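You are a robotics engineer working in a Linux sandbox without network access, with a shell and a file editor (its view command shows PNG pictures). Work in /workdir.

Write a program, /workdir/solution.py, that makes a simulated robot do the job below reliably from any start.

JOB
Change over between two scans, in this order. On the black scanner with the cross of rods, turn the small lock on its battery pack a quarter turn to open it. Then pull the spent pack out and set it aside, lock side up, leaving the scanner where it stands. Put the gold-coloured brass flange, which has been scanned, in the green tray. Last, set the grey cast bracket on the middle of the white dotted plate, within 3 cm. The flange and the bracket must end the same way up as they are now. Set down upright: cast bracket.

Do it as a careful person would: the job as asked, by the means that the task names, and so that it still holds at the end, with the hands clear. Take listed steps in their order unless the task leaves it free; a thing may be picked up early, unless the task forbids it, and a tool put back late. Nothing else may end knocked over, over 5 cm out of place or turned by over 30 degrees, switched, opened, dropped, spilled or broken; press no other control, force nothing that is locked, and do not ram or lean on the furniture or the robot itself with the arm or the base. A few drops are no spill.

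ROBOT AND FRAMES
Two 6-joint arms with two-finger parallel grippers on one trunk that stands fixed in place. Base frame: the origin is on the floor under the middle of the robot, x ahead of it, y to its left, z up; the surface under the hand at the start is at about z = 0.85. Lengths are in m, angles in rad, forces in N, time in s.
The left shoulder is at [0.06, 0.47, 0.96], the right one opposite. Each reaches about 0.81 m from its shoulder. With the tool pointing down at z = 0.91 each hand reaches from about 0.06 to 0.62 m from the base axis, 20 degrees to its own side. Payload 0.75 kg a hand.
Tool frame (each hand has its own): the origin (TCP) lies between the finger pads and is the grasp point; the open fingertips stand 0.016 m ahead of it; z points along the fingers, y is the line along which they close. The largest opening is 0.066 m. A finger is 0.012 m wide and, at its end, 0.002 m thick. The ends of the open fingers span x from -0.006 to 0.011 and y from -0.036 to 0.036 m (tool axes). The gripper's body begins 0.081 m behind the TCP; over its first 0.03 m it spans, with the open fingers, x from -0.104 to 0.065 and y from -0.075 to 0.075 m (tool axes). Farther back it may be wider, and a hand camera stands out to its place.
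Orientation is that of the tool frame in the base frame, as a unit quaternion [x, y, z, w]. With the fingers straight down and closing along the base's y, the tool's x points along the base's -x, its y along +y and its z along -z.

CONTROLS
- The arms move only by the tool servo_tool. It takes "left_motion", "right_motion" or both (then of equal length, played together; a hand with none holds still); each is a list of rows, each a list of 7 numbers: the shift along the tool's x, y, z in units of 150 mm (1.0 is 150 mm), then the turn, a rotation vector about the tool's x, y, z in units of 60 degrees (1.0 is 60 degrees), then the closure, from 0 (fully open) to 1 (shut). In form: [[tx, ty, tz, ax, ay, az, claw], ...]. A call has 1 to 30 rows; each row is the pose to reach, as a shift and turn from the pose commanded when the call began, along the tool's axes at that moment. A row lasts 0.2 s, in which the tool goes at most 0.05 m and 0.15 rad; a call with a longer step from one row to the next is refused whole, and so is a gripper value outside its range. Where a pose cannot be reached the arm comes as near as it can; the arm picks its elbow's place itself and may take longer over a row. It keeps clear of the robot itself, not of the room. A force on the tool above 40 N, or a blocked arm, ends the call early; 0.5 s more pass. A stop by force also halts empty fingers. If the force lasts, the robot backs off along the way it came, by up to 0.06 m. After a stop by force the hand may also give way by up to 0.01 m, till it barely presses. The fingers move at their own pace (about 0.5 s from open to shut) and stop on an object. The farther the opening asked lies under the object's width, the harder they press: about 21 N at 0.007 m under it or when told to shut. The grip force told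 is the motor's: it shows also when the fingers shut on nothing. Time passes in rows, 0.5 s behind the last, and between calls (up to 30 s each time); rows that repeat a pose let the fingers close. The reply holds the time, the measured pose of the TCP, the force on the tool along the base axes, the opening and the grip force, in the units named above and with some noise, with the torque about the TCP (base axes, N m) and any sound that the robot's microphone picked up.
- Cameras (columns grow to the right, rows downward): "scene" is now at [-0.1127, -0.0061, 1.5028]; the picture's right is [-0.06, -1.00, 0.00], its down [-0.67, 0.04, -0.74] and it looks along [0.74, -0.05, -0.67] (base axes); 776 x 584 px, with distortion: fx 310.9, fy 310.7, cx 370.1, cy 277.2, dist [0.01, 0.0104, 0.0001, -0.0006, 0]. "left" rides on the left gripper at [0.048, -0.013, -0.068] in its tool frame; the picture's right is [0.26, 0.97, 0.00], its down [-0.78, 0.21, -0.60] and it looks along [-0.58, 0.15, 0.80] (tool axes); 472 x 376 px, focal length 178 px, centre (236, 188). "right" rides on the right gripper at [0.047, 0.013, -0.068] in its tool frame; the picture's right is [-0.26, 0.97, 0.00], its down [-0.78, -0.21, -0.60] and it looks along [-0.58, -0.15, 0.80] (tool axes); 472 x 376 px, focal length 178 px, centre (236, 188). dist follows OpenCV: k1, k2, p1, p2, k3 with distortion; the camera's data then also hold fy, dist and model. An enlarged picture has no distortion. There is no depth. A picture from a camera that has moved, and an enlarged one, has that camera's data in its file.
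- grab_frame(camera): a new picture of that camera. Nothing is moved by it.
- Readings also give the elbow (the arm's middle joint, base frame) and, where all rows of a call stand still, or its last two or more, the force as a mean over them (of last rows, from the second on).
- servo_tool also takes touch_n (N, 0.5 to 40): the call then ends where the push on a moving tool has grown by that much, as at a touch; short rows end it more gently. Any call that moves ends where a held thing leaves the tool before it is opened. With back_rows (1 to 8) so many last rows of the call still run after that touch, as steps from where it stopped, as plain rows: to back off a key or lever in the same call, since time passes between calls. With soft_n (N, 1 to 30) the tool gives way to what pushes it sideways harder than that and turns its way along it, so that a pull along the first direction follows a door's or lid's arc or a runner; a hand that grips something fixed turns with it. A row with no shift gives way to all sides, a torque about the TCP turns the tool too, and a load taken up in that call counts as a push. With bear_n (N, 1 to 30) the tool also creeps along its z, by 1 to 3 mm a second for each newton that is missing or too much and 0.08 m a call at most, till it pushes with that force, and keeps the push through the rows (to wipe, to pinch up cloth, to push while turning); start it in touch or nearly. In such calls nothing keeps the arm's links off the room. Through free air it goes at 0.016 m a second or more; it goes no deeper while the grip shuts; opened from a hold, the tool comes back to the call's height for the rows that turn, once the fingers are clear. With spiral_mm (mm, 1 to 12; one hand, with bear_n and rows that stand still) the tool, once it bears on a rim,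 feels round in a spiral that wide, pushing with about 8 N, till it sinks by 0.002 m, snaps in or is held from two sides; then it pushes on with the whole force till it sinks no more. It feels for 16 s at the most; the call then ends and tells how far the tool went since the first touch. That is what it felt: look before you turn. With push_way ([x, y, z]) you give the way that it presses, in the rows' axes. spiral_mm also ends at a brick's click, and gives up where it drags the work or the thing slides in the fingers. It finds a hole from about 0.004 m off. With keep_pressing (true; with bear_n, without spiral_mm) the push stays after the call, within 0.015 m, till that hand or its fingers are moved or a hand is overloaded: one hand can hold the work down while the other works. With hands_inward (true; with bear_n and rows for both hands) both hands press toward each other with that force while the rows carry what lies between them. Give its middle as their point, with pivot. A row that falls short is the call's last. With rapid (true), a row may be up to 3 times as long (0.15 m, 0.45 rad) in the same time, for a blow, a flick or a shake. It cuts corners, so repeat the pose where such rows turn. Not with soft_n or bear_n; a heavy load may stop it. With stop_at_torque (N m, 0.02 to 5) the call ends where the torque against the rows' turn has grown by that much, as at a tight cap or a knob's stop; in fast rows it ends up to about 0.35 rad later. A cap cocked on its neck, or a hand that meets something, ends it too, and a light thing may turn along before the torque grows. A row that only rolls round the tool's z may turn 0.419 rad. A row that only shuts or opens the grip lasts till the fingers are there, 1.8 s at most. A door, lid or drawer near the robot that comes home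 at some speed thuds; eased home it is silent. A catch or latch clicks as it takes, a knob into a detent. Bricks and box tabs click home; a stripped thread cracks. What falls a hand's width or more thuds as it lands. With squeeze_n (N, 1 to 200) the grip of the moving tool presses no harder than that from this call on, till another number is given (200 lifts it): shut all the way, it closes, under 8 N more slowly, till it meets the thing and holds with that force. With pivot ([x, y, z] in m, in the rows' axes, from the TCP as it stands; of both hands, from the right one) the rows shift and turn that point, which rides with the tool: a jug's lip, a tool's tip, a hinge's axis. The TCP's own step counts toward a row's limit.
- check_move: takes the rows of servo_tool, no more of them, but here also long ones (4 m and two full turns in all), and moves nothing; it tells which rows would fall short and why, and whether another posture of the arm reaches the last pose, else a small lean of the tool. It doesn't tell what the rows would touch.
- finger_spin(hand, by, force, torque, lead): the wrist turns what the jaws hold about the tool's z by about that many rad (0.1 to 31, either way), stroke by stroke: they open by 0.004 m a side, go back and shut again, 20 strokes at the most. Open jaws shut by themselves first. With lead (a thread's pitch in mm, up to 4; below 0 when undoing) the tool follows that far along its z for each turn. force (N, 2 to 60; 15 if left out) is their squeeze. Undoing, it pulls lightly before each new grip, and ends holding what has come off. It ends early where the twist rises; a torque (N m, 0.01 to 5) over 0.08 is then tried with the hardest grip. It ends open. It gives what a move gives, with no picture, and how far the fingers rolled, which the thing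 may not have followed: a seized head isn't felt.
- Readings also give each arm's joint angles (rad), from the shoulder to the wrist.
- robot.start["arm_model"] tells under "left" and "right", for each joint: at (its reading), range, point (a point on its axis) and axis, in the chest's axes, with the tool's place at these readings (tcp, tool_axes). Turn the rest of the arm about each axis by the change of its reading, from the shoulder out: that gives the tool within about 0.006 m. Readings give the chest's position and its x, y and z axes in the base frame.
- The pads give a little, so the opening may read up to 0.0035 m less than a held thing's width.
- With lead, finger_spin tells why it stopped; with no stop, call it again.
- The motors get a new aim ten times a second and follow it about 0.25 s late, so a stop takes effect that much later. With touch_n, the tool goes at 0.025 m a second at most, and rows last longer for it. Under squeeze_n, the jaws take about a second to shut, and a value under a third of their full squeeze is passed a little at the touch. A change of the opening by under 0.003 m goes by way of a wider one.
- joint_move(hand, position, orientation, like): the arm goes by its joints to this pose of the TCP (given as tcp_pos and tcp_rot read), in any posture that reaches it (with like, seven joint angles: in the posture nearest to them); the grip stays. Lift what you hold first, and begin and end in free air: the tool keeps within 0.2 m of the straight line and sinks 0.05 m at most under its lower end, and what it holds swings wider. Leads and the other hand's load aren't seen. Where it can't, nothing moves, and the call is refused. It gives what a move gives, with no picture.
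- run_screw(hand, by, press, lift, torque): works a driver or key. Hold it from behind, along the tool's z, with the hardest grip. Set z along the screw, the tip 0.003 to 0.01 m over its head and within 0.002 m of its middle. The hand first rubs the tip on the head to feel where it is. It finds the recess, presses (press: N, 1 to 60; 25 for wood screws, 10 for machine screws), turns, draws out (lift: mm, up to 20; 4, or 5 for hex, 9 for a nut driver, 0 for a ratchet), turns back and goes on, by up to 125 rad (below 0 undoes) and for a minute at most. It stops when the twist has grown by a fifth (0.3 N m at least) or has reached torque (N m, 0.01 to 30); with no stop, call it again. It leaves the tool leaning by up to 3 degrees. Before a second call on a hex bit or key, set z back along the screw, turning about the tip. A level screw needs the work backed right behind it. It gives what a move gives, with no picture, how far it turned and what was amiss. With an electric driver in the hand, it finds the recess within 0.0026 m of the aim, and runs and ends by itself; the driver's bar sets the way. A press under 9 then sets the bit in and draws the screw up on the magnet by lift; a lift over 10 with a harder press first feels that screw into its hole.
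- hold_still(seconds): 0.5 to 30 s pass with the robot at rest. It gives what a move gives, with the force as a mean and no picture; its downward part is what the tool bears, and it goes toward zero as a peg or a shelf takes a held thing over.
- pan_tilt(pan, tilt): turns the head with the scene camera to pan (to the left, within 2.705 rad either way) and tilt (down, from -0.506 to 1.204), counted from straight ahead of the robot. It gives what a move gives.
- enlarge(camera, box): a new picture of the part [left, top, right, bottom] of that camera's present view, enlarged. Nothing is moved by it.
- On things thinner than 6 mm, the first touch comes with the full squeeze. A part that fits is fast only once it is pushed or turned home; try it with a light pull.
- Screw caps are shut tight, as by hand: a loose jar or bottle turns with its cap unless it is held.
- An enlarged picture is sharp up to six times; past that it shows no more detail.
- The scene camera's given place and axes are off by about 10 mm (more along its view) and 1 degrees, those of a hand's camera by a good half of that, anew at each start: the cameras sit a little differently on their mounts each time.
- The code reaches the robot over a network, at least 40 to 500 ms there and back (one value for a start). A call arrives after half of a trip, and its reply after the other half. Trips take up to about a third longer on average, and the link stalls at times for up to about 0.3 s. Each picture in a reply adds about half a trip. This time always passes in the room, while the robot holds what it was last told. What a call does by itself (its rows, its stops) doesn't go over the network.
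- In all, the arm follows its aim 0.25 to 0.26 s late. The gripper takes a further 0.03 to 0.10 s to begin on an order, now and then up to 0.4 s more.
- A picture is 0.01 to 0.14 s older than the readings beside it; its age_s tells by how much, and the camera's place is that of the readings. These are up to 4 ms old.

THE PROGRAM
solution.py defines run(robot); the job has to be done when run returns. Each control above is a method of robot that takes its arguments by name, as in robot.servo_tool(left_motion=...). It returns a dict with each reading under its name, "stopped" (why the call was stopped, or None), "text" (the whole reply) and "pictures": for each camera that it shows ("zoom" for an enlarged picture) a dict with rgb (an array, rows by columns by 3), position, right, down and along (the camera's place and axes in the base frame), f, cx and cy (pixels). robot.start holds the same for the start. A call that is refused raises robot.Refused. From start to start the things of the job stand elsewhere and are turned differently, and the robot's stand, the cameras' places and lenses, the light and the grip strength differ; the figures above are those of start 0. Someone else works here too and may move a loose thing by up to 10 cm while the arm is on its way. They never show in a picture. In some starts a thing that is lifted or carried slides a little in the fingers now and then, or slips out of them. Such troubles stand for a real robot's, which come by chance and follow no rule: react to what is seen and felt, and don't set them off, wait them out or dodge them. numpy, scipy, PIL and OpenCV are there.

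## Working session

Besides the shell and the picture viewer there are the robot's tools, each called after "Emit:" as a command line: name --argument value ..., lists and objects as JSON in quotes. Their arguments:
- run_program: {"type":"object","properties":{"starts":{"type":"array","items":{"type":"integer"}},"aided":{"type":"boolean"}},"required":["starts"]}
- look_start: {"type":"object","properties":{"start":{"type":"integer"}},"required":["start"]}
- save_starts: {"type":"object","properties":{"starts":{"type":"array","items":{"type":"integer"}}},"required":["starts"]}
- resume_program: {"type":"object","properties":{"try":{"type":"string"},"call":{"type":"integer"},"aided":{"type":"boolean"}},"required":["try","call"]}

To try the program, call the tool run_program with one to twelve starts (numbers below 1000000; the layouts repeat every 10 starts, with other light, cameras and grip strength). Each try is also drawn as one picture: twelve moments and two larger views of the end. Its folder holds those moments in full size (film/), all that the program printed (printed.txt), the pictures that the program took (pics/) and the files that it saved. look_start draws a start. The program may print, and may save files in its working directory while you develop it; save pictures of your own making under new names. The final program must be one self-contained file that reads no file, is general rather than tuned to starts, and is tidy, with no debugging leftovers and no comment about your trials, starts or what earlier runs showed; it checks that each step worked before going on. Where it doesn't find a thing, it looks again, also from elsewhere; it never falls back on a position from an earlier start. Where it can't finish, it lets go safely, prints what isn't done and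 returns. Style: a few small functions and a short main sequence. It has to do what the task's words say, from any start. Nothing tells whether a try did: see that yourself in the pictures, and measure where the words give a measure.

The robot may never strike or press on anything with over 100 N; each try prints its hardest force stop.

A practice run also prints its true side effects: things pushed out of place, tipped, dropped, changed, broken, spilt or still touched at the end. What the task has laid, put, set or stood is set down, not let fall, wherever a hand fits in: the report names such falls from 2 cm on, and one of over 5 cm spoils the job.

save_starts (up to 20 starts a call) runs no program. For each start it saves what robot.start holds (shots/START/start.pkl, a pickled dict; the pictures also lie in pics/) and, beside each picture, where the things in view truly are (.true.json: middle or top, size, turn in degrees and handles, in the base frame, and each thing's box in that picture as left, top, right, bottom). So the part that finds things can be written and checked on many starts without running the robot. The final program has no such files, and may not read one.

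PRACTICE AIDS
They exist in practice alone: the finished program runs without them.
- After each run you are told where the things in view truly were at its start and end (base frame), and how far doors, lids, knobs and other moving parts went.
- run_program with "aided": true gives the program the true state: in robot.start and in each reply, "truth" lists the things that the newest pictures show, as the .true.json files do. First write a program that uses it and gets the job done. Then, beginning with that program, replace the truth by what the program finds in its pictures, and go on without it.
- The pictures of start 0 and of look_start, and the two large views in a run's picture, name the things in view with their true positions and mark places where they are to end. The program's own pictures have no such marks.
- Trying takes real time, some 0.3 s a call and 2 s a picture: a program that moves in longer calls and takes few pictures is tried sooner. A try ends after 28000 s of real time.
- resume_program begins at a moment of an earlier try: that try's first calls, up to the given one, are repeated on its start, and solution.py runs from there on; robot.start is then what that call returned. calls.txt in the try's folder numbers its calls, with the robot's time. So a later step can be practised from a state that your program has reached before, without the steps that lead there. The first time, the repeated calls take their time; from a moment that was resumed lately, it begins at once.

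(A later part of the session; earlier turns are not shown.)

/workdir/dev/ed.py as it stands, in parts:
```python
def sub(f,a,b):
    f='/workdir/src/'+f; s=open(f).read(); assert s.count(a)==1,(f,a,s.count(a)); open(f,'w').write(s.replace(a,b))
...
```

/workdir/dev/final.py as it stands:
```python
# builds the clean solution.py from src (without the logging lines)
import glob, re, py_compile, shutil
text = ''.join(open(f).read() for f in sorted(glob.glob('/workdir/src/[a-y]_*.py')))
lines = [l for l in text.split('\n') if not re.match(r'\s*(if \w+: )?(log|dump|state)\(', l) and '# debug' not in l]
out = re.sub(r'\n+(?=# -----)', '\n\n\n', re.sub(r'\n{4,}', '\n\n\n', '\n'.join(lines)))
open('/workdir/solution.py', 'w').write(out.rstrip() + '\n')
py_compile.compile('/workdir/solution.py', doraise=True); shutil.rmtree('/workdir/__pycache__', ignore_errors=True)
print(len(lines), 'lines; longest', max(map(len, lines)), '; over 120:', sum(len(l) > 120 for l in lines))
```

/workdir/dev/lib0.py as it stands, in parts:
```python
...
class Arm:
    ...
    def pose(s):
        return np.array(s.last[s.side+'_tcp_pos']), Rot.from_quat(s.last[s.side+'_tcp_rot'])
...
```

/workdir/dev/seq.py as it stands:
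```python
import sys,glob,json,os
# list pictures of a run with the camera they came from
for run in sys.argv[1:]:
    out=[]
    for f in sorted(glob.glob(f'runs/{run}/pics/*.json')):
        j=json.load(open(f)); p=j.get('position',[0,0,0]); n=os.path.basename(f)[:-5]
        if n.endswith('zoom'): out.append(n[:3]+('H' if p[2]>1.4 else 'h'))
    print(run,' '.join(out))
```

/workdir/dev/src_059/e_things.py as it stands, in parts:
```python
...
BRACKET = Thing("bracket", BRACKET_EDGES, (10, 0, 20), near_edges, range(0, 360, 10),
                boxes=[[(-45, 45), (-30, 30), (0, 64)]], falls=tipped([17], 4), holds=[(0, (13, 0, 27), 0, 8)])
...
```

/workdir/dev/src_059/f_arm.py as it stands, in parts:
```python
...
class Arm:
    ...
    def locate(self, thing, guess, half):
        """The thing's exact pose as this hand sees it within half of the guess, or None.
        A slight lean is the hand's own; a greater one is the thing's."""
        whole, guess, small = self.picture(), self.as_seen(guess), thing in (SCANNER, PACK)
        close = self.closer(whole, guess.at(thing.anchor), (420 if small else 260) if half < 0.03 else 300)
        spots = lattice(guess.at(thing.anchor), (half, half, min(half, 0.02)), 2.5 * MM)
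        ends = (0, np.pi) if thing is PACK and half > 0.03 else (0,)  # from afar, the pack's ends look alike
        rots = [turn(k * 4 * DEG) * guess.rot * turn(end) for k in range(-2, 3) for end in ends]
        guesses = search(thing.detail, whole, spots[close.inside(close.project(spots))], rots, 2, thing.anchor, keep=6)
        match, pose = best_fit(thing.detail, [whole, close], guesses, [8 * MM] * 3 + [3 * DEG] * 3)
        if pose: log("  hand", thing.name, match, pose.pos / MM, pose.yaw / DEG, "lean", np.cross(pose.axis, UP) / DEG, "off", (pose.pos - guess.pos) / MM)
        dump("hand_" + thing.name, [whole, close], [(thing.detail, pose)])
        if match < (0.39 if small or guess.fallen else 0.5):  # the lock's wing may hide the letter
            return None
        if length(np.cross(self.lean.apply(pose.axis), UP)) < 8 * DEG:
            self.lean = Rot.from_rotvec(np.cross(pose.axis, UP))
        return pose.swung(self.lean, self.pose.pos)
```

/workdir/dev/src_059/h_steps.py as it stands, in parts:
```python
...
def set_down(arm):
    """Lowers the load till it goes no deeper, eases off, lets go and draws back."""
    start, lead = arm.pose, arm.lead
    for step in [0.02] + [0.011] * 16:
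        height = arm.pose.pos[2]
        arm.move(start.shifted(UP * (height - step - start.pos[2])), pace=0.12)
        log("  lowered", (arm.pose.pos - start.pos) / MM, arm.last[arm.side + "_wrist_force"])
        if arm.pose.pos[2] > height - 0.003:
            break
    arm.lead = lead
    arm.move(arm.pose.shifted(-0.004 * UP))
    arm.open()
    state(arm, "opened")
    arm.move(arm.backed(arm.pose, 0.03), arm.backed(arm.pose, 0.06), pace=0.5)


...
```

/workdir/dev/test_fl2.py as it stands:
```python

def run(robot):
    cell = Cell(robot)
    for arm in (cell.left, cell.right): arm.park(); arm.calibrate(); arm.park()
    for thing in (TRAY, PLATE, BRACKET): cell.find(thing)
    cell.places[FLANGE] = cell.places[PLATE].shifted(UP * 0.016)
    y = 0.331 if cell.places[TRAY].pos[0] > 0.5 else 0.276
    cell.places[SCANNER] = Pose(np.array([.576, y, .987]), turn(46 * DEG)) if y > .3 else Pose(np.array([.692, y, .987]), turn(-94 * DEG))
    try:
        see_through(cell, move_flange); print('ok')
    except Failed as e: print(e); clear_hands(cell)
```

```bash
cd /workdir; grep -n "^def set_down" -A17 src/h_steps.py; grep -n "0.39 if" src/f_arm.py; cat > /tmp/e.py <<'E'
import sys; sys.path.insert(0,'dev')
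from ed import *
sub('h_steps.py','''    for step in [0.02] + [0.011] * 16:
''','''    for count, step in enumerate([0.02] + [0.011] * 16):
''')
sub('h_steps.py','''        if arm.pose.pos[2] > height - 0.003:
''','''        if count and arm.pose.pos[2] > height - 0.003:  # the first step may only take up the joints' play
''')
sub('f_arm.py','''if match < (0.39 if small or guess.fallen else 0.5):  # the lock's wing may hide the letter''','''if match < (0.5 if thing is BRACKET else 0.39):  # the wing may hide the letter, the tray's wall the flange''')
E
python3 /tmp/e.py && dev/mk.sh dev/test_fl2.py
```

```text
190:def set_down(arm):
191-    """Lowers the load till it goes no deeper, eases off, lets go and draws back."""
192-    start, lead = arm.pose, arm.lead
193-    for step in [0.02] + [0.011] * 16:
194-        height = arm.pose.pos[2]
195-        arm.move(start.shifted(UP * (height - step - start.pos[2])), pace=0.12)
196-        log("  lowered", (arm.pose.pos - start.pos) / MM, arm.last[arm.side + "_wrist_force"])
197-        if arm.pose.pos[2] > height - 0.003:
198-            break
199-    arm.lead = lead
200-    arm.move(arm.pose.shifted(-0.004 * UP))
201-    arm.open()
202-    state(arm, "opened")
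203-    arm.move(arm.backed(arm.pose, 0.03), arm.backed(arm.pose, 0.06), pace=0.5)
204-
205-
206-def bring(cell, thing, arms, goals, is_there, onto=None):
207-    """Takes the thing to one of its goals, again and again till it is seen to stand there."""
207:        if match < (0.39 if small or guess.fallen else 0.5):  # the lock's wing may hide the letter
```

Emit:
resume_program --try "061_start438" --call 183

```text
start 438: the program ran to its end; ended at 531 s after 111 calls; force stops 1, the hardest at 40 N; side effects: none; picture: runs/064_start438/film.png
truly, at the start (base frame, m): scanner battery lock middle [0.576, 0.33, 0.992], turned to 0.0 degrees (shut 0.0, open 90.0); laser scanner middle [0.603, 0.3, 0.939], turned 43.0 degrees; brass flange middle [0.54, -0.19, 0.886], turned 0.0 degrees; pass tray top [0.564, 0.017, 0.854], turned -116.0 degrees; cast bracket middle [0.33, -0.32, 0.882], turned 12.0 degrees; calibration plate middle [0.54, -0.19, 0.858], turned 0.0 degrees; upright monitor middle [0.54, 0.561, 1.185], turned 0.0 degrees; parts tray middle [0.564, 0.017, 0.872], turned -116.0 degrees
truly, at the end (base frame, m): scanner battery lock middle [0.521, 0.457, 0.885], turned to 90.0 degrees (shut 0.0, open 90.0); laser scanner middle [0.603, 0.301, 0.939], turned 43.0 degrees; brass flange middle [0.557, -0.029, 0.874], turned -15.0 degrees; pass tray top [0.563, 0.012, 0.854], turned -116.0 degrees; cast bracket middle [0.33, -0.32, 0.882], turned 12.0 degrees; calibration plate middle [0.54, -0.19, 0.858], turned 0.0 degrees; upright monitor middle [0.534, 0.574, 1.185], turned -9.0 degrees
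truly, parts that move: scanner battery lock turns from 0 (shut) to 90 (open) degrees: 0 at the start, 0 to 90 on the way, 90 at the end; scan button slides from 0 (shut) to 3 (open) mm: -0 at the start, -0 to -0 on the way, -0 at the end; clear button slides from 0 (shut) to 3 (open) mm: -0 at the start, -0 to -0 on the way, -0 at the end
ok
```

```bash
cd /workdir && python3 dev/final.py && wc -l solution.py && awk 'length>120' solution.py | wc -l && grep -n "log(\|dump(\|open(" solution.py; python3 -m pyflakes solution.py 2>&1 | head; cp solution.py dev/final_065.py; rm -rf dev/src_065; cp -r src dev/src_065; diff dev/final_059.py solution.py
```

```text
1135 lines; longest 120 ; over 120: 0
1134 solution.py
0
612:    def open(self, gap=OPEN):
940:    arm.open(0.014 + 0.007 * slant)
944:        arm.open(0.01)
948:    arm.open(0.016)
950:    arm.open()
987:        arm.open()
1018:    arm.open()
1109:            arm.open()
python3.13: No module named pyflakes
657c657
<         if match < (0.39 if small or guess.fallen else 0.5):  # the lock's wing may hide the letter
---
>         if match < (0.5 if thing is BRACKET else 0.39):  # the wing may hide the letter, the tray's wall the flange
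736c736
< def grips(thing, fallen):
---
> def grips(thing, pose):
738,741c738,742
<     The bracket is gripped clear of its wall, a fallen flange by its rim."""
<     tilts = range(30, 115, 6) if fallen else range(18 if thing is BRACKET else 0, 62, 3)
<     holds, rolls = thing.holds, (0, np.pi) if fallen or thing is BRACKET else (0,)
<     if fallen and thing is FLANGE:
---
>     The bracket is gripped clear of its wall, a leaning flange also from the side, a fallen one by its rim."""
>     flattest = 84 if thing is FLANGE and pose.axis[2] < 0.95 else 60
>     tilts = range(30, 115, 6) if pose.fallen else range(18 if thing is BRACKET else 0, flattest + 1, 3)
>     holds, rolls = thing.holds, (0, np.pi) if pose.fallen or thing is BRACKET else (0,)
>     if pose.fallen and thing is FLANGE:
746c747,748
<         yield cost + (min(tilt, 60) / 25) ** 2 + abs(roll) / 4, Pose(point - rot.apply(PAD), rot), width
---
>         cost += (min(tilt, 60) / 25) ** 2 + abs(roll) / 4 + 20 * (60 < tilt and not pose.fallen)
>         yield cost, Pose(point - rot.apply(PAD), rot), width
749c751
< def stances(arm, grip, goal):
---
> def stances(arm, thing, grip, goal):
751c753
<     Held by its rim, it is set on its edge, from where it rocks upright."""
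---
>     A flange that is held from the side is set on its edge, from where it rocks upright."""
756,758c758,761
<     heading, by_rim = bearing(grip.rot.apply([-0.01, 0, 1])), abs(grip.rot.apply([0, 1, 0])[2]) > 0.9
<     lean = Rot.from_euler("ZYZ", [bearing(goal - arm.shoulder), 48 * DEG * by_rim, -heading])
<     return [Pose(goal + 0.03 * by_rim * UP, turn(aside * DEG) * lean) for aside in (-40, -20, 0, 20, 40)]
---
>     heading, tilt = bearing(grip.rot.apply([-0.01, 0, 1])), np.arccos(np.clip(-grip.axis[2], -1, 1))
>     lean = tilt - 42 * DEG if thing is FLANGE and tilt > 62 * DEG else 0.0
>     rot = Rot.from_euler("ZYZ", [bearing(goal - arm.shoulder), lean, -heading])
>     return [Pose(goal + 0.04 * np.sin(lean) * UP, turn(aside * DEG) * rot) for aside in (-40, -20, 0, 20, 40)]
763c766,767
<     puts = [(cost, pose.times(grip), headroom) for cost, goal, headroom in goals for pose in stances(arm, grip, goal)]
---
>     puts = [(cost, pose.times(grip), headroom)
>             for cost, goal, headroom in goals for pose in stances(arm, thing, grip, goal)]
786c790
<                for arm in arms for cost, grip, width in grips(thing, pose.fallen)]
---
>                for arm in arms for cost, grip, width in grips(thing, pose)]
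1007c1011
<     for step in [0.02] + [0.011] * 16:
---
>     for count, step in enumerate([0.02] + [0.011] * 16):
1010c1014
<         if arm.pose.pos[2] > height - 0.003:
---
>         if count and arm.pose.pos[2] > height - 0.003:  # the first step may only take up the joints' play
```

Emit:
run_program --starts '[440,441,442,443,444,445,446,447,448,449,456,457]'

```text
start 440: the program ran to its end; ended at 378 s after 184 calls; force stops 0; side effects: none; picture: runs/065_start440/film.png
truly, at the start (base frame, m): scanner battery lock middle [0.692, 0.276, 0.992], turned to 0.0 degrees (shut 0.0, open 90.0); laser scanner middle [0.652, 0.279, 0.939], turned -94.0 degrees; brass flange middle [0.54, -0.09, 0.886], turned 0.0 degrees; pass tray top [0.395, 0.114, 0.854], turned 167.0 degrees; cast bracket middle [0.376, -0.219, 0.882], turned 174.0 degrees; calibration plate middle [0.54, -0.09, 0.858], turned 0.0 degrees; upright monitor middle [0.54, 0.661, 1.185], turned 0.0 degrees; parts tray middle [0.395, 0.114, 0.872], turned 167.0 degrees
truly, at the end (base frame, m): scanner battery lock middle [0.509, 0.28, 0.885], turned to 90.0 degrees (shut 0.0, open 90.0); laser scanner middle [0.652, 0.28, 0.939], turned -96.0 degrees; brass flange middle [0.443, 0.1, 0.874], turned -5.0 degrees; pass tray top [0.395, 0.114, 0.854], turned 167.0 degrees; cast bracket middle [0.545, -0.081, 0.898], turned 39.0 degrees; calibration plate middle [0.54, -0.09, 0.858], turned 0.0 degrees; parts tray middle [0.395, 0.114, 0.872], turned 167.0 degrees
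truly, parts that move: scanner battery lock turns from 0 (shut) to 90 (open) degrees: 0 at the start, 0 to 90 on the way, 90 at the end; print button slides from 0 (shut) to 3 (open) mm: -0 at the start, -0 to -0 on the way, -0 at the end; mode dial turns from -55 (shut) to 55 (open) degrees: -55 at the start, -55 to -55 on the way, -55 at the end; light button slides from 0 (shut) to 3 (open) mm: -0 at the start, -0 to -0 on the way, -0 at the end; scan button slides from 0 (shut) to 3 (open) mm: -0 at the start, -0 to -0 on the way, -0 at the end; clear button slides from 0 (shut) to 3 (open) mm: -0 at the start, -0 to -0 on the way, -0 at the end; cell top drawer slides from 0 (shut) to 400 (open) mm: 0 at the start, 0 to 0 on the way, 0 at the end
The change-over is done.

start 441: the program ran to its end; ended at 370 s after 172 calls; force stops 0; side effects: none; picture: runs/065_start441/film.png
truly, at the start (base frame, m): scanner battery lock middle [0.604, 0.372, 0.992], turned to 0.0 degrees (shut 0.0, open 90.0); laser scanner middle [0.6, 0.332, 0.939], turned -6.0 degrees; brass flange middle [0.54, -0.09, 0.886], turned 0.0 degrees; pass tray top [0.383, 0.128, 0.854], turned 9.0 degrees; cast bracket middle [0.33, -0.141, 0.882], turned -63.0 degrees; calibration plate middle [0.54, -0.09, 0.858], turned 0.0 degrees; upright monitor middle [0.54, 0.661, 1.185], turned 0.0 degrees; parts tray middle [0.383, 0.128, 0.872], turned 9.0 degrees
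truly, at the end (base frame, m): scanner battery lock middle [0.485, 0.371, 0.885], turned to 90.0 degrees (shut 0.0, open 90.0); laser scanner middle [0.601, 0.332, 0.939], turned -4.0 degrees; brass flange middle [0.36, 0.111, 0.874], turned 20.0 degrees; pass tray top [0.383, 0.128, 0.854], turned 9.0 degrees; cast bracket middle [0.542, -0.087, 0.898], turned 39.0 degrees; calibration plate middle [0.54, -0.09, 0.858], turned 0.0 degrees; parts tray middle [0.383, 0.128, 0.872], turned 9.0 degrees; battery pack middle [0.488, 0.381, 0.865], turned -16.0 degrees
truly, parts that move: scanner battery lock turns from 0 (shut) to 90 (open) degrees: 0 at the start, 0 to 90 on the way, 90 at the end; mode dial turns from -55 (shut) to 55 (open) degrees: -55 at the start, -55 to -55 on the way, -55 at the end; scan button slides from 0 (shut) to 3 (open) mm: -0 at the start, -0 to -0 on the way, -0 at the end; clear button slides from 0 (shut) to 3 (open) mm: -0 at the start, -0 to -0 on the way, -0 at the end; print button slides from 0 (shut) to 3 (open) mm: -0 at the start, -0 to -0 on the way, -0 at the end; light button slides from 0 (shut) to 3 (open) mm: -0 at the start, -0 to -0 on the way, -0 at the end; cell top drawer slides from 0 (shut) to 400 (open) mm: 0 at the start, 0 to 0 on the way, 0 at the end
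The change-over is done.

start 442: the program ran to its end; ended at 416 s after 237 calls; force stops 0; side effects: none; picture: runs/065_start442/film.png
truly, at the start (base frame, m): scanner battery lock middle [0.614, 0.343, 0.992], turned to 0.0 degrees (shut 0.0, open 90.0); laser scanner middle [0.653, 0.334, 0.939], turned 78.0 degrees; brass flange middle [0.54, -0.19, 0.886], turned 0.0 degrees; pass tray top [0.418, 0.056, 0.854], turned 5.0 degrees; cast bracket middle [0.365, -0.224, 0.882], turned 61.0 degrees; calibration plate middle [0.54, -0.19, 0.858], turned 0.0 degrees; upright monitor middle [0.54, 0.561, 1.185], turned 0.0 degrees; parts tray middle [0.418, 0.056, 0.872], turned 5.0 degrees
truly, at the end (base frame, m): scanner battery lock middle [0.567, 0.228, 0.885], turned to 90.0 degrees (shut 0.0, open 90.0); laser scanner middle [0.652, 0.334, 0.939], turned 78.0 degrees; brass flange middle [0.383, 0.059, 0.874], turned 16.0 degrees; pass tray top [0.418, 0.056, 0.854], turned 5.0 degrees; cast bracket middle [0.549, -0.191, 0.898], turned 32.0 degrees; calibration plate middle [0.54, -0.19, 0.858], turned 0.0 degrees; upright monitor middle [0.54, 0.561, 1.185], turned 0.0 degrees
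truly, parts that move: scanner battery lock turns from 0 (shut) to 90 (open) degrees: 0 at the start, 0 to 90 on the way, 90 at the end; scan button slides from 0 (shut) to 3 (open) mm: -0 at the start, -0 to -0 on the way, -0 at the end; clear button slides from 0 (shut) to 3 (open) mm: -0 at the start, -0 to -0 on the way, -0 at the end; cell top drawer slides from 0 (shut) to 400 (open) mm: 0 at the start, 0 to 0 on the way, 0 at the end
The change-over is done.

start 443: the program ran to its end; ended at 318 s after 174 calls; force stops 0; side effects: none; picture: runs/065_start443/film.png
truly, at the start (base frame, m): scanner battery lock middle [0.586, 0.345, 0.992], turned to 0.0 degrees (shut 0.0, open 90.0); laser scanner middle [0.616, 0.32, 0.939], turned 49.0 degrees; brass flange middle [0.54, -0.09, 0.886], turned 0.0 degrees; pass tray top [0.503, 0.097, 0.854], turned -177.0 degrees; cast bracket middle [0.374, -0.142, 0.882], turned -66.0 degrees; calibration plate middle [0.54, -0.09, 0.858], turned 0.0 degrees; upright monitor middle [0.538, 0.663, 1.185], turned -4.0 degrees; parts tray middle [0.503, 0.097, 0.872], turned -177.0 degrees
truly, at the end (base frame, m): scanner battery lock middle [0.464, 0.352, 0.885], turned to 90.0 degrees (shut 0.0, open 90.0); laser scanner middle [0.616, 0.322, 0.939], turned 52.0 degrees; brass flange middle [0.474, 0.071, 0.874], turned -7.0 degrees; pass tray top [0.504, 0.096, 0.854], turned -177.0 degrees; cast bracket middle [0.549, -0.087, 0.898], turned 38.0 degrees; calibration plate middle [0.54, -0.09, 0.858], turned 0.0 degrees; battery pack middle [0.453, 0.355, 0.865], turned 73.0 degrees
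truly, parts that move: scanner battery lock turns from 0 (shut) to 90 (open) degrees: 0 at the start, 0 to 90 on the way, 90 at the end; clear button slides from 0 (shut) to 3 (open) mm: -0 at the start, -0 to -0 on the way, -0 at the end; print button slides from 0 (shut) to 3 (open) mm: -0 at the start, -0 to -0 on the way, -0 at the end; mode dial turns from -55 (shut) to 55 (open) degrees: -55 at the start, -55 to -55 on the way, -55 at the end; scan button slides from 0 (shut) to 3 (open) mm: -0 at the start, -0 to -0 on the way, -0 at the end; light button slides from 0 (shut) to 3 (open) mm: -0 at the start, -0 to -0 on the way, -0 at the end; cell top drawer slides from 0 (shut) to 400 (open) mm: 0 at the start, 0 to 0 on the way, 0 at the end
The change-over is done.

start 444: the program ran to its end; ended at 294 s after 171 calls; force stops 0; side effects: none; picture: runs/065_start444/film.png
truly, at the start (base frame, m): scanner battery lock middle [0.589, 0.229, 0.992], turned to 0.0 degrees (shut 0.0, open 90.0); laser scanner middle [0.611, 0.196, 0.939], turned 33.0 degrees; brass flange middle [0.54, -0.19, 0.886], turned 0.0 degrees; pass tray top [0.366, -0.058, 0.854], turned -97.0 degrees; cast bracket middle [0.356, -0.239, 0.882], turned -91.0 degrees; calibration plate middle [0.54, -0.19, 0.858], turned 0.0 degrees; parts tray middle [0.366, -0.058, 0.872], turned -97.0 degrees; upright monitor middle [0.54, 0.561, 1.185], turned 0.0 degrees
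truly, at the end (base frame, m): scanner battery lock middle [0.486, 0.173, 0.885], turned to 90.0 degrees (shut 0.0, open 90.0); laser scanner middle [0.611, 0.198, 0.939], turned 36.0 degrees; brass flange middle [0.372, -0.06, 0.874], turned 35.0 degrees; pass tray top [0.366, -0.058, 0.854], turned -97.0 degrees; cast bracket middle [0.545, -0.184, 0.898], turned 27.0 degrees; calibration plate middle [0.54, -0.19, 0.858], turned 0.0 degrees; upright monitor middle [0.54, 0.561, 1.185], turned 0.0 degrees
truly, parts that move: scanner battery lock turns from 0 (shut) to 90 (open) degrees: 0 at the start, 0 to 90 on the way, 90 at the end; scan button slides from 0 (shut) to 3 (open) mm: -0 at the start, -0 to -0 on the way, -0 at the end; clear button slides from 0 (shut) to 3 (open) mm: -0 at the start, -0 to -0 on the way, -0 at the end; cell top drawer slides from 0 (shut) to 400 (open) mm: 0 at the start, 0 to 0 on the way, 0 at the end
The change-over is done.

start 445: the program ran to its end; ended at 281 s after 171 calls; force stops 0; side effects: none; picture: runs/065_start445/film.png
truly, at the start (base frame, m): scanner battery lock middle [0.617, 0.201, 0.992], turned to 0.0 degrees (shut 0.0, open 90.0); laser scanner middle [0.656, 0.209, 0.939], turned 102.0 degrees; brass flange middle [0.54, -0.19, 0.886], turned 0.0 degrees; pass tray top [0.375, 0.005, 0.854], turned -107.0 degrees; cast bracket middle [0.333, -0.206, 0.882], turned 116.0 degrees; calibration plate middle [0.54, -0.19, 0.858], turned 0.0 degrees; upright monitor middle [0.54, 0.561, 1.185], turned 0.0 degrees; parts tray middle [0.375, 0.005, 0.872], turned -107.0 degrees
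truly, at the end (base frame, m): scanner battery lock middle [0.617, 0.199, 0.992], turned to 13.0 degrees (shut 0.0, open 90.0); laser scanner middle [0.656, 0.208, 0.939], turned 103.0 degrees; brass flange middle [0.54, -0.19, 0.886], turned 0.0 degrees; pass tray top [0.375, 0.005, 0.854], turned -107.0 degrees; cast bracket middle [0.333, -0.206, 0.882], turned 116.0 degrees; calibration plate middle [0.54, -0.19, 0.858], turned 0.0 degrees; upright monitor middle [0.54, 0.561, 1.185], turned 0.0 degrees
truly, parts that move: scanner battery lock turns from 0 (shut) to 90 (open) degrees: 0 at the start, 0 to 13 on the way, 13 at the end; scan button slides from 0 (shut) to 3 (open) mm: -0 at the start, -0 to -0 on the way, -0 at the end; clear button slides from 0 (shut) to 3 (open) mm: -0 at the start, -0 to -0 on the way, -0 at the end; mode dial turns from -55 (shut) to 55 (open) degrees: -55 at the start, -55 to -55 on the way, -55 at the end
Stopped: the lock doesn't open. Not done: opening the lock, setting the pack aside, putting the flange in the tray, setting the bracket on the plate.

start 446: the program ran to its end; ended at 423 s after 235 calls; force stops 0; side effects: none; picture: runs/065_start446/film.png
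truly, at the start (base frame, m): scanner battery lock middle [0.669, 0.354, 0.992], turned to 0.0 degrees (shut 0.0, open 90.0); laser scanner middle [0.709, 0.354, 0.939], turned 90.0 degrees; brass flange middle [0.59, -0.14, 0.886], turned 0.0 degrees; pass tray top [0.622, 0.075, 0.854], turned 143.0 degrees; cast bracket middle [0.448, -0.246, 0.882], turned 148.0 degrees; calibration plate middle [0.59, -0.14, 0.858], turned 0.0 degrees; upright monitor middle [0.59, 0.611, 1.185], turned 0.0 degrees
truly, at the end (base frame, m): scanner battery lock middle [0.565, 0.302, 0.885], turned to 90.0 degrees (shut 0.0, open 90.0); laser scanner middle [0.709, 0.355, 0.939], turned 88.0 degrees; brass flange middle [0.592, 0.103, 0.874], turned 24.0 degrees; pass tray top [0.622, 0.075, 0.854], turned 143.0 degrees; cast bracket middle [0.596, -0.13, 0.898], turned 39.0 degrees; calibration plate middle [0.59, -0.14, 0.858], turned 0.0 degrees
truly, parts that move: scanner battery lock turns from 0 (shut) to 90 (open) degrees: 0 at the start, 0 to 90 on the way, 90 at the end; scan button slides from 0 (shut) to 3 (open) mm: -0 at the start, -0 to -0 on the way, -0 at the end; clear button slides from 0 (shut) to 3 (open) mm: -0 at the start, -0 to -0 on the way, -0 at the end; cell top drawer slides from 0 (shut) to 400 (open) mm: 0 at the start, 0 to 0 on the way, 0 at the end
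The change-over is done.

start 447: the program ran to its end; ended at 390 s after 217 calls; force stops 0; side effects: none; picture: runs/065_start447/film.png
truly, at the start (base frame, m): scanner battery lock middle [0.712, 0.226, 0.992], turned to 0.0 degrees (shut 0.0, open 90.0); laser scanner middle [0.752, 0.229, 0.939], turned 95.0 degrees; brass flange middle [0.54, -0.29, 0.886], turned 0.0 degrees; pass tray top [0.525, -0.045, 0.854], turned -34.0 degrees; cast bracket middle [0.339, -0.253, 0.882], turned 84.0 degrees; calibration plate middle [0.54, -0.29, 0.858], turned 0.0 degrees; upright monitor middle [0.54, 0.461, 1.185], turned 0.0 degrees; parts tray middle [0.525, -0.045, 0.872], turned -34.0 degrees
truly, at the end (base frame, m): scanner battery lock middle [0.607, 0.162, 0.885], turned to 90.0 degrees (shut 0.0, open 90.0); laser scanner middle [0.751, 0.227, 0.939], turned 96.0 degrees; brass flange middle [0.519, -0.055, 0.874], turned 26.0 degrees; pass tray top [0.526, -0.044, 0.854], turned -34.0 degrees; cast bracket middle [0.546, -0.285, 0.898], turned 20.0 degrees; calibration plate middle [0.54, -0.29, 0.858], turned 0.0 degrees; upright monitor middle [0.54, 0.461, 1.185], turned 0.0 degrees
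truly, parts that move: scanner battery lock turns from 0 (shut) to 90 (open) degrees: 0 at the start, 0 to 90 on the way, 90 at the end
The change-over is done.

start 448: the program ran to its end; ended at 293 s after 183 calls; force stops 0; side effects: none; picture: runs/065_start448/film.png
truly, at the start (base frame, m): scanner battery lock middle [0.576, 0.33, 0.992], turned to 0.0 degrees (shut 0.0, open 90.0); laser scanner middle [0.603, 0.3, 0.939], turned 43.0 degrees; brass flange middle [0.54, -0.19, 0.886], turned 0.0 degrees; pass tray top [0.564, 0.017, 0.854], turned -116.0 degrees; cast bracket middle [0.33, -0.32, 0.882], turned 12.0 degrees; calibration plate middle [0.54, -0.19, 0.858], turned 0.0 degrees; upright monitor middle [0.54, 0.561, 1.185], turned 0.0 degrees; parts tray middle [0.564, 0.017, 0.872], turned -116.0 degrees
truly, at the end (base frame, m): scanner battery lock middle [0.463, 0.288, 0.885], turned to 90.0 degrees (shut 0.0, open 90.0); laser scanner middle [0.603, 0.303, 0.939], turned 46.0 degrees; brass flange middle [0.555, -0.018, 0.874], turned -15.0 degrees; pass tray top [0.564, 0.017, 0.854], turned -116.0 degrees; cast bracket middle [0.535, -0.189, 0.898], turned 35.0 degrees; calibration plate middle [0.54, -0.19, 0.858], turned 0.0 degrees; battery pack middle [0.453, 0.292, 0.865], turned 70.0 degrees
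truly, parts that move: scanner battery lock turns from 0 (shut) to 90 (open) degrees: 0 at the start, 0 to 90 on the way, 90 at the end; scan button slides from 0 (shut) to 3 (open) mm: -0 at the start, -0 to -0 on the way, -0 at the end; clear button slides from 0 (shut) to 3 (open) mm: -0 at the start, -0 to -0 on the way, -0 at the end; cell top drawer slides from 0 (shut) to 400 (open) mm: 0 at the start, 0 to 0 on the way, 0 at the end
The change-over is done.

start 449: the program ran to its end; ended at 355 s after 176 calls; force stops 0; side effects: none; picture: runs/065_start449/film.png
truly, at the start (base frame, m): scanner battery lock middle [0.622, 0.292, 0.992], turned to 0.0 degrees (shut 0.0, open 90.0); laser scanner middle [0.661, 0.284, 0.939], turned 79.0 degrees; brass flange middle [0.54, -0.09, 0.886], turned 0.0 degrees; pass tray top [0.414, 0.144, 0.854], turned 41.0 degrees; cast bracket middle [0.425, -0.195, 0.882], turned -2.0 degrees; calibration plate middle [0.54, -0.09, 0.858], turned 0.0 degrees; upright monitor middle [0.54, 0.661, 1.185], turned 0.0 degrees; parts tray middle [0.414, 0.144, 0.872], turned 41.0 degrees
truly, at the end (base frame, m): scanner battery lock middle [0.502, 0.324, 0.885], turned to 90.0 degrees (shut 0.0, open 90.0); laser scanner middle [0.66, 0.285, 0.939], turned 79.0 degrees; brass flange middle [0.394, 0.11, 0.874], turned 64.0 degrees; pass tray top [0.414, 0.144, 0.854], turned 40.0 degrees; cast bracket middle [0.535, -0.086, 0.898], turned 41.0 degrees; calibration plate middle [0.54, -0.09, 0.858], turned 0.0 degrees; parts tray middle [0.414, 0.144, 0.872], turned 40.0 degrees; battery pack middle [0.492, 0.32, 0.865], turned 112.0 degrees
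truly, parts that move: scanner battery lock turns from 0 (shut) to 90 (open) degrees: 0 at the start, 0 to 90 on the way, 90 at the end; scan button slides from 0 (shut) to 3 (open) mm: -0 at the start, -0 to -0 on the way, -0 at the end; clear button slides from 0 (shut) to 3 (open) mm: -0 at the start, -0 to -0 on the way, -0 at the end; print button slides from 0 (shut) to 3 (open) mm: -0 at the start, -0 to -0 on the way, -0 at the end; mode dial turns from -55 (shut) to 55 (open) degrees: -55 at the start, -55 to -55 on the way, -55 at the end; light button slides from 0 (shut) to 3 (open) mm: -0 at the start, -0 to -0 on the way, -0 at the end; cell top drawer slides from 0 (shut) to 400 (open) mm: 0 at the start, 0 to 0 on the way, 0 at the end
The change-over is done.

start 456: the program ran to its end; ended at 381 s after 212 calls; force stops 0; side effects: none; picture: runs/065_start456/film.png
truly, at the start (base frame, m): scanner battery lock middle [0.669, 0.354, 0.992], turned to 0.0 degrees (shut 0.0, open 90.0); laser scanner middle [0.709, 0.354, 0.939], turned 90.0 degrees; brass flange middle [0.59, -0.14, 0.886], turned 0.0 degrees; pass tray top [0.622, 0.075, 0.854], turned 143.0 degrees; cast bracket middle [0.448, -0.246, 0.882], turned 148.0 degrees; calibration plate middle [0.59, -0.14, 0.858], turned 0.0 degrees; upright monitor middle [0.59, 0.611, 1.185], turned 0.0 degrees
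truly, at the end (base frame, m): scanner battery lock middle [0.583, 0.263, 0.885], turned to 90.0 degrees (shut 0.0, open 90.0); laser scanner middle [0.706, 0.356, 0.939], turned 91.0 degrees; brass flange middle [0.595, 0.104, 0.874], turned 25.0 degrees; pass tray top [0.622, 0.075, 0.854], turned 143.0 degrees; cast bracket middle [0.599, -0.128, 0.898], turned 37.0 degrees; calibration plate middle [0.59, -0.14, 0.858], turned 0.0 degrees
truly, parts that move: scanner battery lock turns from 0 (shut) to 90 (open) degrees: 0 at the start, 0 to 90 on the way, 90 at the end; scan button slides from 0 (shut) to 3 (open) mm: -0 at the start, -0 to -0 on the way, -0 at the end; clear button slides from 0 (shut) to 3 (open) mm: -0 at the start, -0 to -0 on the way, -0 at the end; cell top drawer slides from 0 (shut) to 400 (open) mm: 0 at the start, 0 to 0 on the way, 0 at the end
The change-over is done.

start 457: the simulator could not run this start; take another
```

```bash
cd /workdir && cat runs/065_start445/printed.txt && awk '{printf "%s", substr($4,1,1)}' runs/065_start445/calls.txt; echo; head -c 2500 runs/065_start445/calls.txt; python3 dev/seq.py 065_start445; for s in 440 441 442 443 444 446 447 448 449 456; do echo -n "$s "; awk '{printf "%s", substr($4,1,1)}' runs/065_start$s/calls.txt; echo; done
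```

```text
Stopped: the lock doesn't open. Not done: opening the lock, setting the pack aside, putting the flange in the tray, setting the bracket on the plate.
sssssgessgessphgeeessegessgegessssssssssssssssgegeesegessgegessssssssssssssgegeesegessgegessssssssssssssgegeesegessgegesssssssssssssgegeesegesssgegessssssssssssssgegesssss
1 6.7 s servo_tool
2 13.5 s servo_tool
3 16.7 s servo_tool
4 21.5 s servo_tool
5 24.5 s servo_tool
6 24.7 s grab_frame
7 25.2 s enlarge
8 31.8 s servo_tool
9 34.6 s servo_tool
10 34.8 s grab_frame
11 35.3 s enlarge
12 38.2 s servo_tool
13 41.1 s servo_tool
14 42.4 s pan_tilt
15 43.6 s hold_still
16 43.9 s grab_frame
17 44.3 s enlarge
18 45.9 s enlarge
19 47.2 s enlarge
20 54.8 s servo_tool
21 59.2 s servo_tool
22 59.5 s enlarge
23 59.9 s grab_frame
24 60.4 s enlarge
25 63.8 s servo_tool
26 66.4 s servo_tool
27 66.6 s grab_frame
28 67.0 s enlarge
29 67.5 s grab_frame
30 67.9 s enlarge
31 69.9 s servo_tool
32 71.5 s servo_tool
33 73.7 s servo_tool
34 75.0 s servo_tool
35 76.3 s servo_tool
36 77.5 s servo_tool
37 78.9 s servo_tool
38 80.3 s servo_tool
39 83.3 s servo_tool
40 84.7 s servo_tool
41 86.2 s servo_tool
42 88.4 s servo_tool
43 90.0 s servo_tool
44 91.6 s servo_tool
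45 93.5 s servo_tool
46 95.3 s servo_tool
47 95.5 s grab_frame
48 95.9 s enlarge
49 96.6 s grab_frame
50 97.0 s enlarge
51 97.5 s enlarge
52 102.5 s servo_tool
53 102.8 s enlarge
54 103.2 s grab_frame
55 103.6 s enlarge
56 107.5 s servo_tool
57 110.9 s servo_tool
58 111.2 s grab_frame
59 111.6 s enlarge
60 112.1 s grab_frame
61 112.6 s enlarge
62 114.7 s servo_tool
63 116.3 s servo_tool
64 118.5 s servo_tool
65 119.9 s servo_tool
66 121.2 s servo_tool
67 122.4 s servo_tool
68 124.0 s servo_tool
69 125.5 s servo_tool
70 126.9 s servo_tool
71 128.9 s servo_tool
72 130.3 s servo_tool
73 131.9 s servo_tool
74 133.9 s servo_tool
75 135.7 s servo_tool
76 136.0 s grab_frame
77 136.3 s enlarge
78 137.0 s grab_frame
79 137.4 s enlarge
80 137.9 s enlarge
81 142.9 s servo_tool
82 143.2 s enlarge
83 143.6 s grab_frame
84 143.9 s enlarge
85 147.4 s servo_tool
86 150.8 s servo_tool
87 151.0 s grab_frame
88 151.3 s enlarge
89 151.8 s grab_frame
90 152.2 s enlarge
91 153.9 s servo_tool
92 155.6 s servo_tool
93 157.8 s servo_tool
94 159.2 s servo_tool
95 160.6 s servo_tool
96 161.7 s servo_tool
97 164.7 s servo_tool
98 166.1 s servo_tool
99 167.7 s servo_tool
100 169.7 s servo_tool
101 171.3 s servo_tool
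102 172.9 s servo_tool
103 174.9 s servo_tool
104 176.6 s servo_tool
105 176.9 s grab_frame
106 177.3 s enlarge
107 178.0 s grab_frame
108 178.4 s enlarge
109 178.9 s enlarge
110 183.9 s servo_tool
111 184.2 s enlarge
112 184.6 s grab_frame
113 184.9 s enlarge
114 188.9 s servo_tool
115 192.3 s servo_tool
116 192.6 s grab_frame
117 192.9 s enlarge
118 193.6 s grab_frame
119 194.0 s enlarge
120 196.0 s ser065_start445 010h 015h 023H 024H 025H 029H 032h 037h 039h 062h 064h 065H 068H 070h 075h 077h 096h 098h 099H 102H 104h 109h 111h 130h 132h 133H 135H 137h 142h 144h 161h 163h 164H 167H 169h 174h 176h 194h 196h
440 sssgesssgessphgeeesssegesssgegessssssssssssssssssgegesssphgeeephgeeeeephgeeephgeeeeeesssegesssgesssssssssssssssssgeseesegessgesssssseesssssssgesseeesssegessgesssssssseesssssssgessseeee
441 sssgessssgessphgeeessegessgegessssssssssgegesssphgeeephgeeeeephgeeephgeeeesssegesssgesssssssssssssgeseesegessgesssssseessssssgesseeesseeeeegessgesssssssseesssssssgessseeeee
442 sssgesssgessphgeeessegessgegessssssssssssssgegesssphgeeephgeeeeephgeeephgeeeessegessgessssssssseeeeeephgeeeeeeeeeeeeeeseegesssssgessssssssssssssgessesssegesssgegessseesegessgesssssseeeessssssgesseeeeeeesegessgesssssseeeeessessssssgesssee
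443 sssgessssgessphgeeessegessgegessssssssssssgegesssphgeeephgeeeeephgeeephgeeeessegesssgesssssssssssssgeseesegessgesssssseesssssssgesseeeeeeessseegessgessssssseeeeessssssgesssee
444 sssgessgessphgeeessegessgegessssssssssssssssgegesssphgeeephgeeeeephgeeephgeeeesssegesssgesssssssssssssgeseesegessgessssssesssssssgeseeeeeeeseegessgessssssseeessssssgesssee
446 sssgessssgessphgeeessegesssgegessssssssssssssgegesssphgeeephgeeephgeeephgeeeessegessssgessssssssssssssgeseesegessgesssssssessssssgeseeseeeegessgesssssssseeessesssssssgeseeeeeesssegessgessssssssssseeeesssegessgesssssssseessssssgessseeee
447 sssgessgessphgeeesseeeegessgegesssssssssssssssssssgegeesseegessgegesssssssssssssssssgegesssphgeeephgeeeeephgeeephgeeeessseeeegesssgesssssssssssssssssgesseesegessgessssssseessssssgesseeeeeeesegessgesssssseessssssgessee
448 sssgesssgessphgeeessegesssgegessssssssssssgegesssphgeeephgeeeeephgeeephgeeeesssegessgessssssssssssssgeseesegessgesssssseeeeessesssssssgesseeeeeeeseegessgesssssseeeeesseeesssssssgessee
449 sssgessssgessphgeeessegessgegessssssssssssssgegesssphgeeephgeeeephgeeephgeeeesssegesssgesssssssssssssgeseeseeeeegessgesssssseeeessssssgesseeeeesegessgesssssseeeeessssssgessseee
456 sssgesssgessphgeeessegessgegessssssssssssssssssgegesssphgeeephgeeeephgeeephgeeeessegesssgessssssssssssssgeseesegessgesssssssesssssssgeseeseeeegessgessssssseeessesssssssgeseeeeeeesssegesssgesssssssseessssssgesssee
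```

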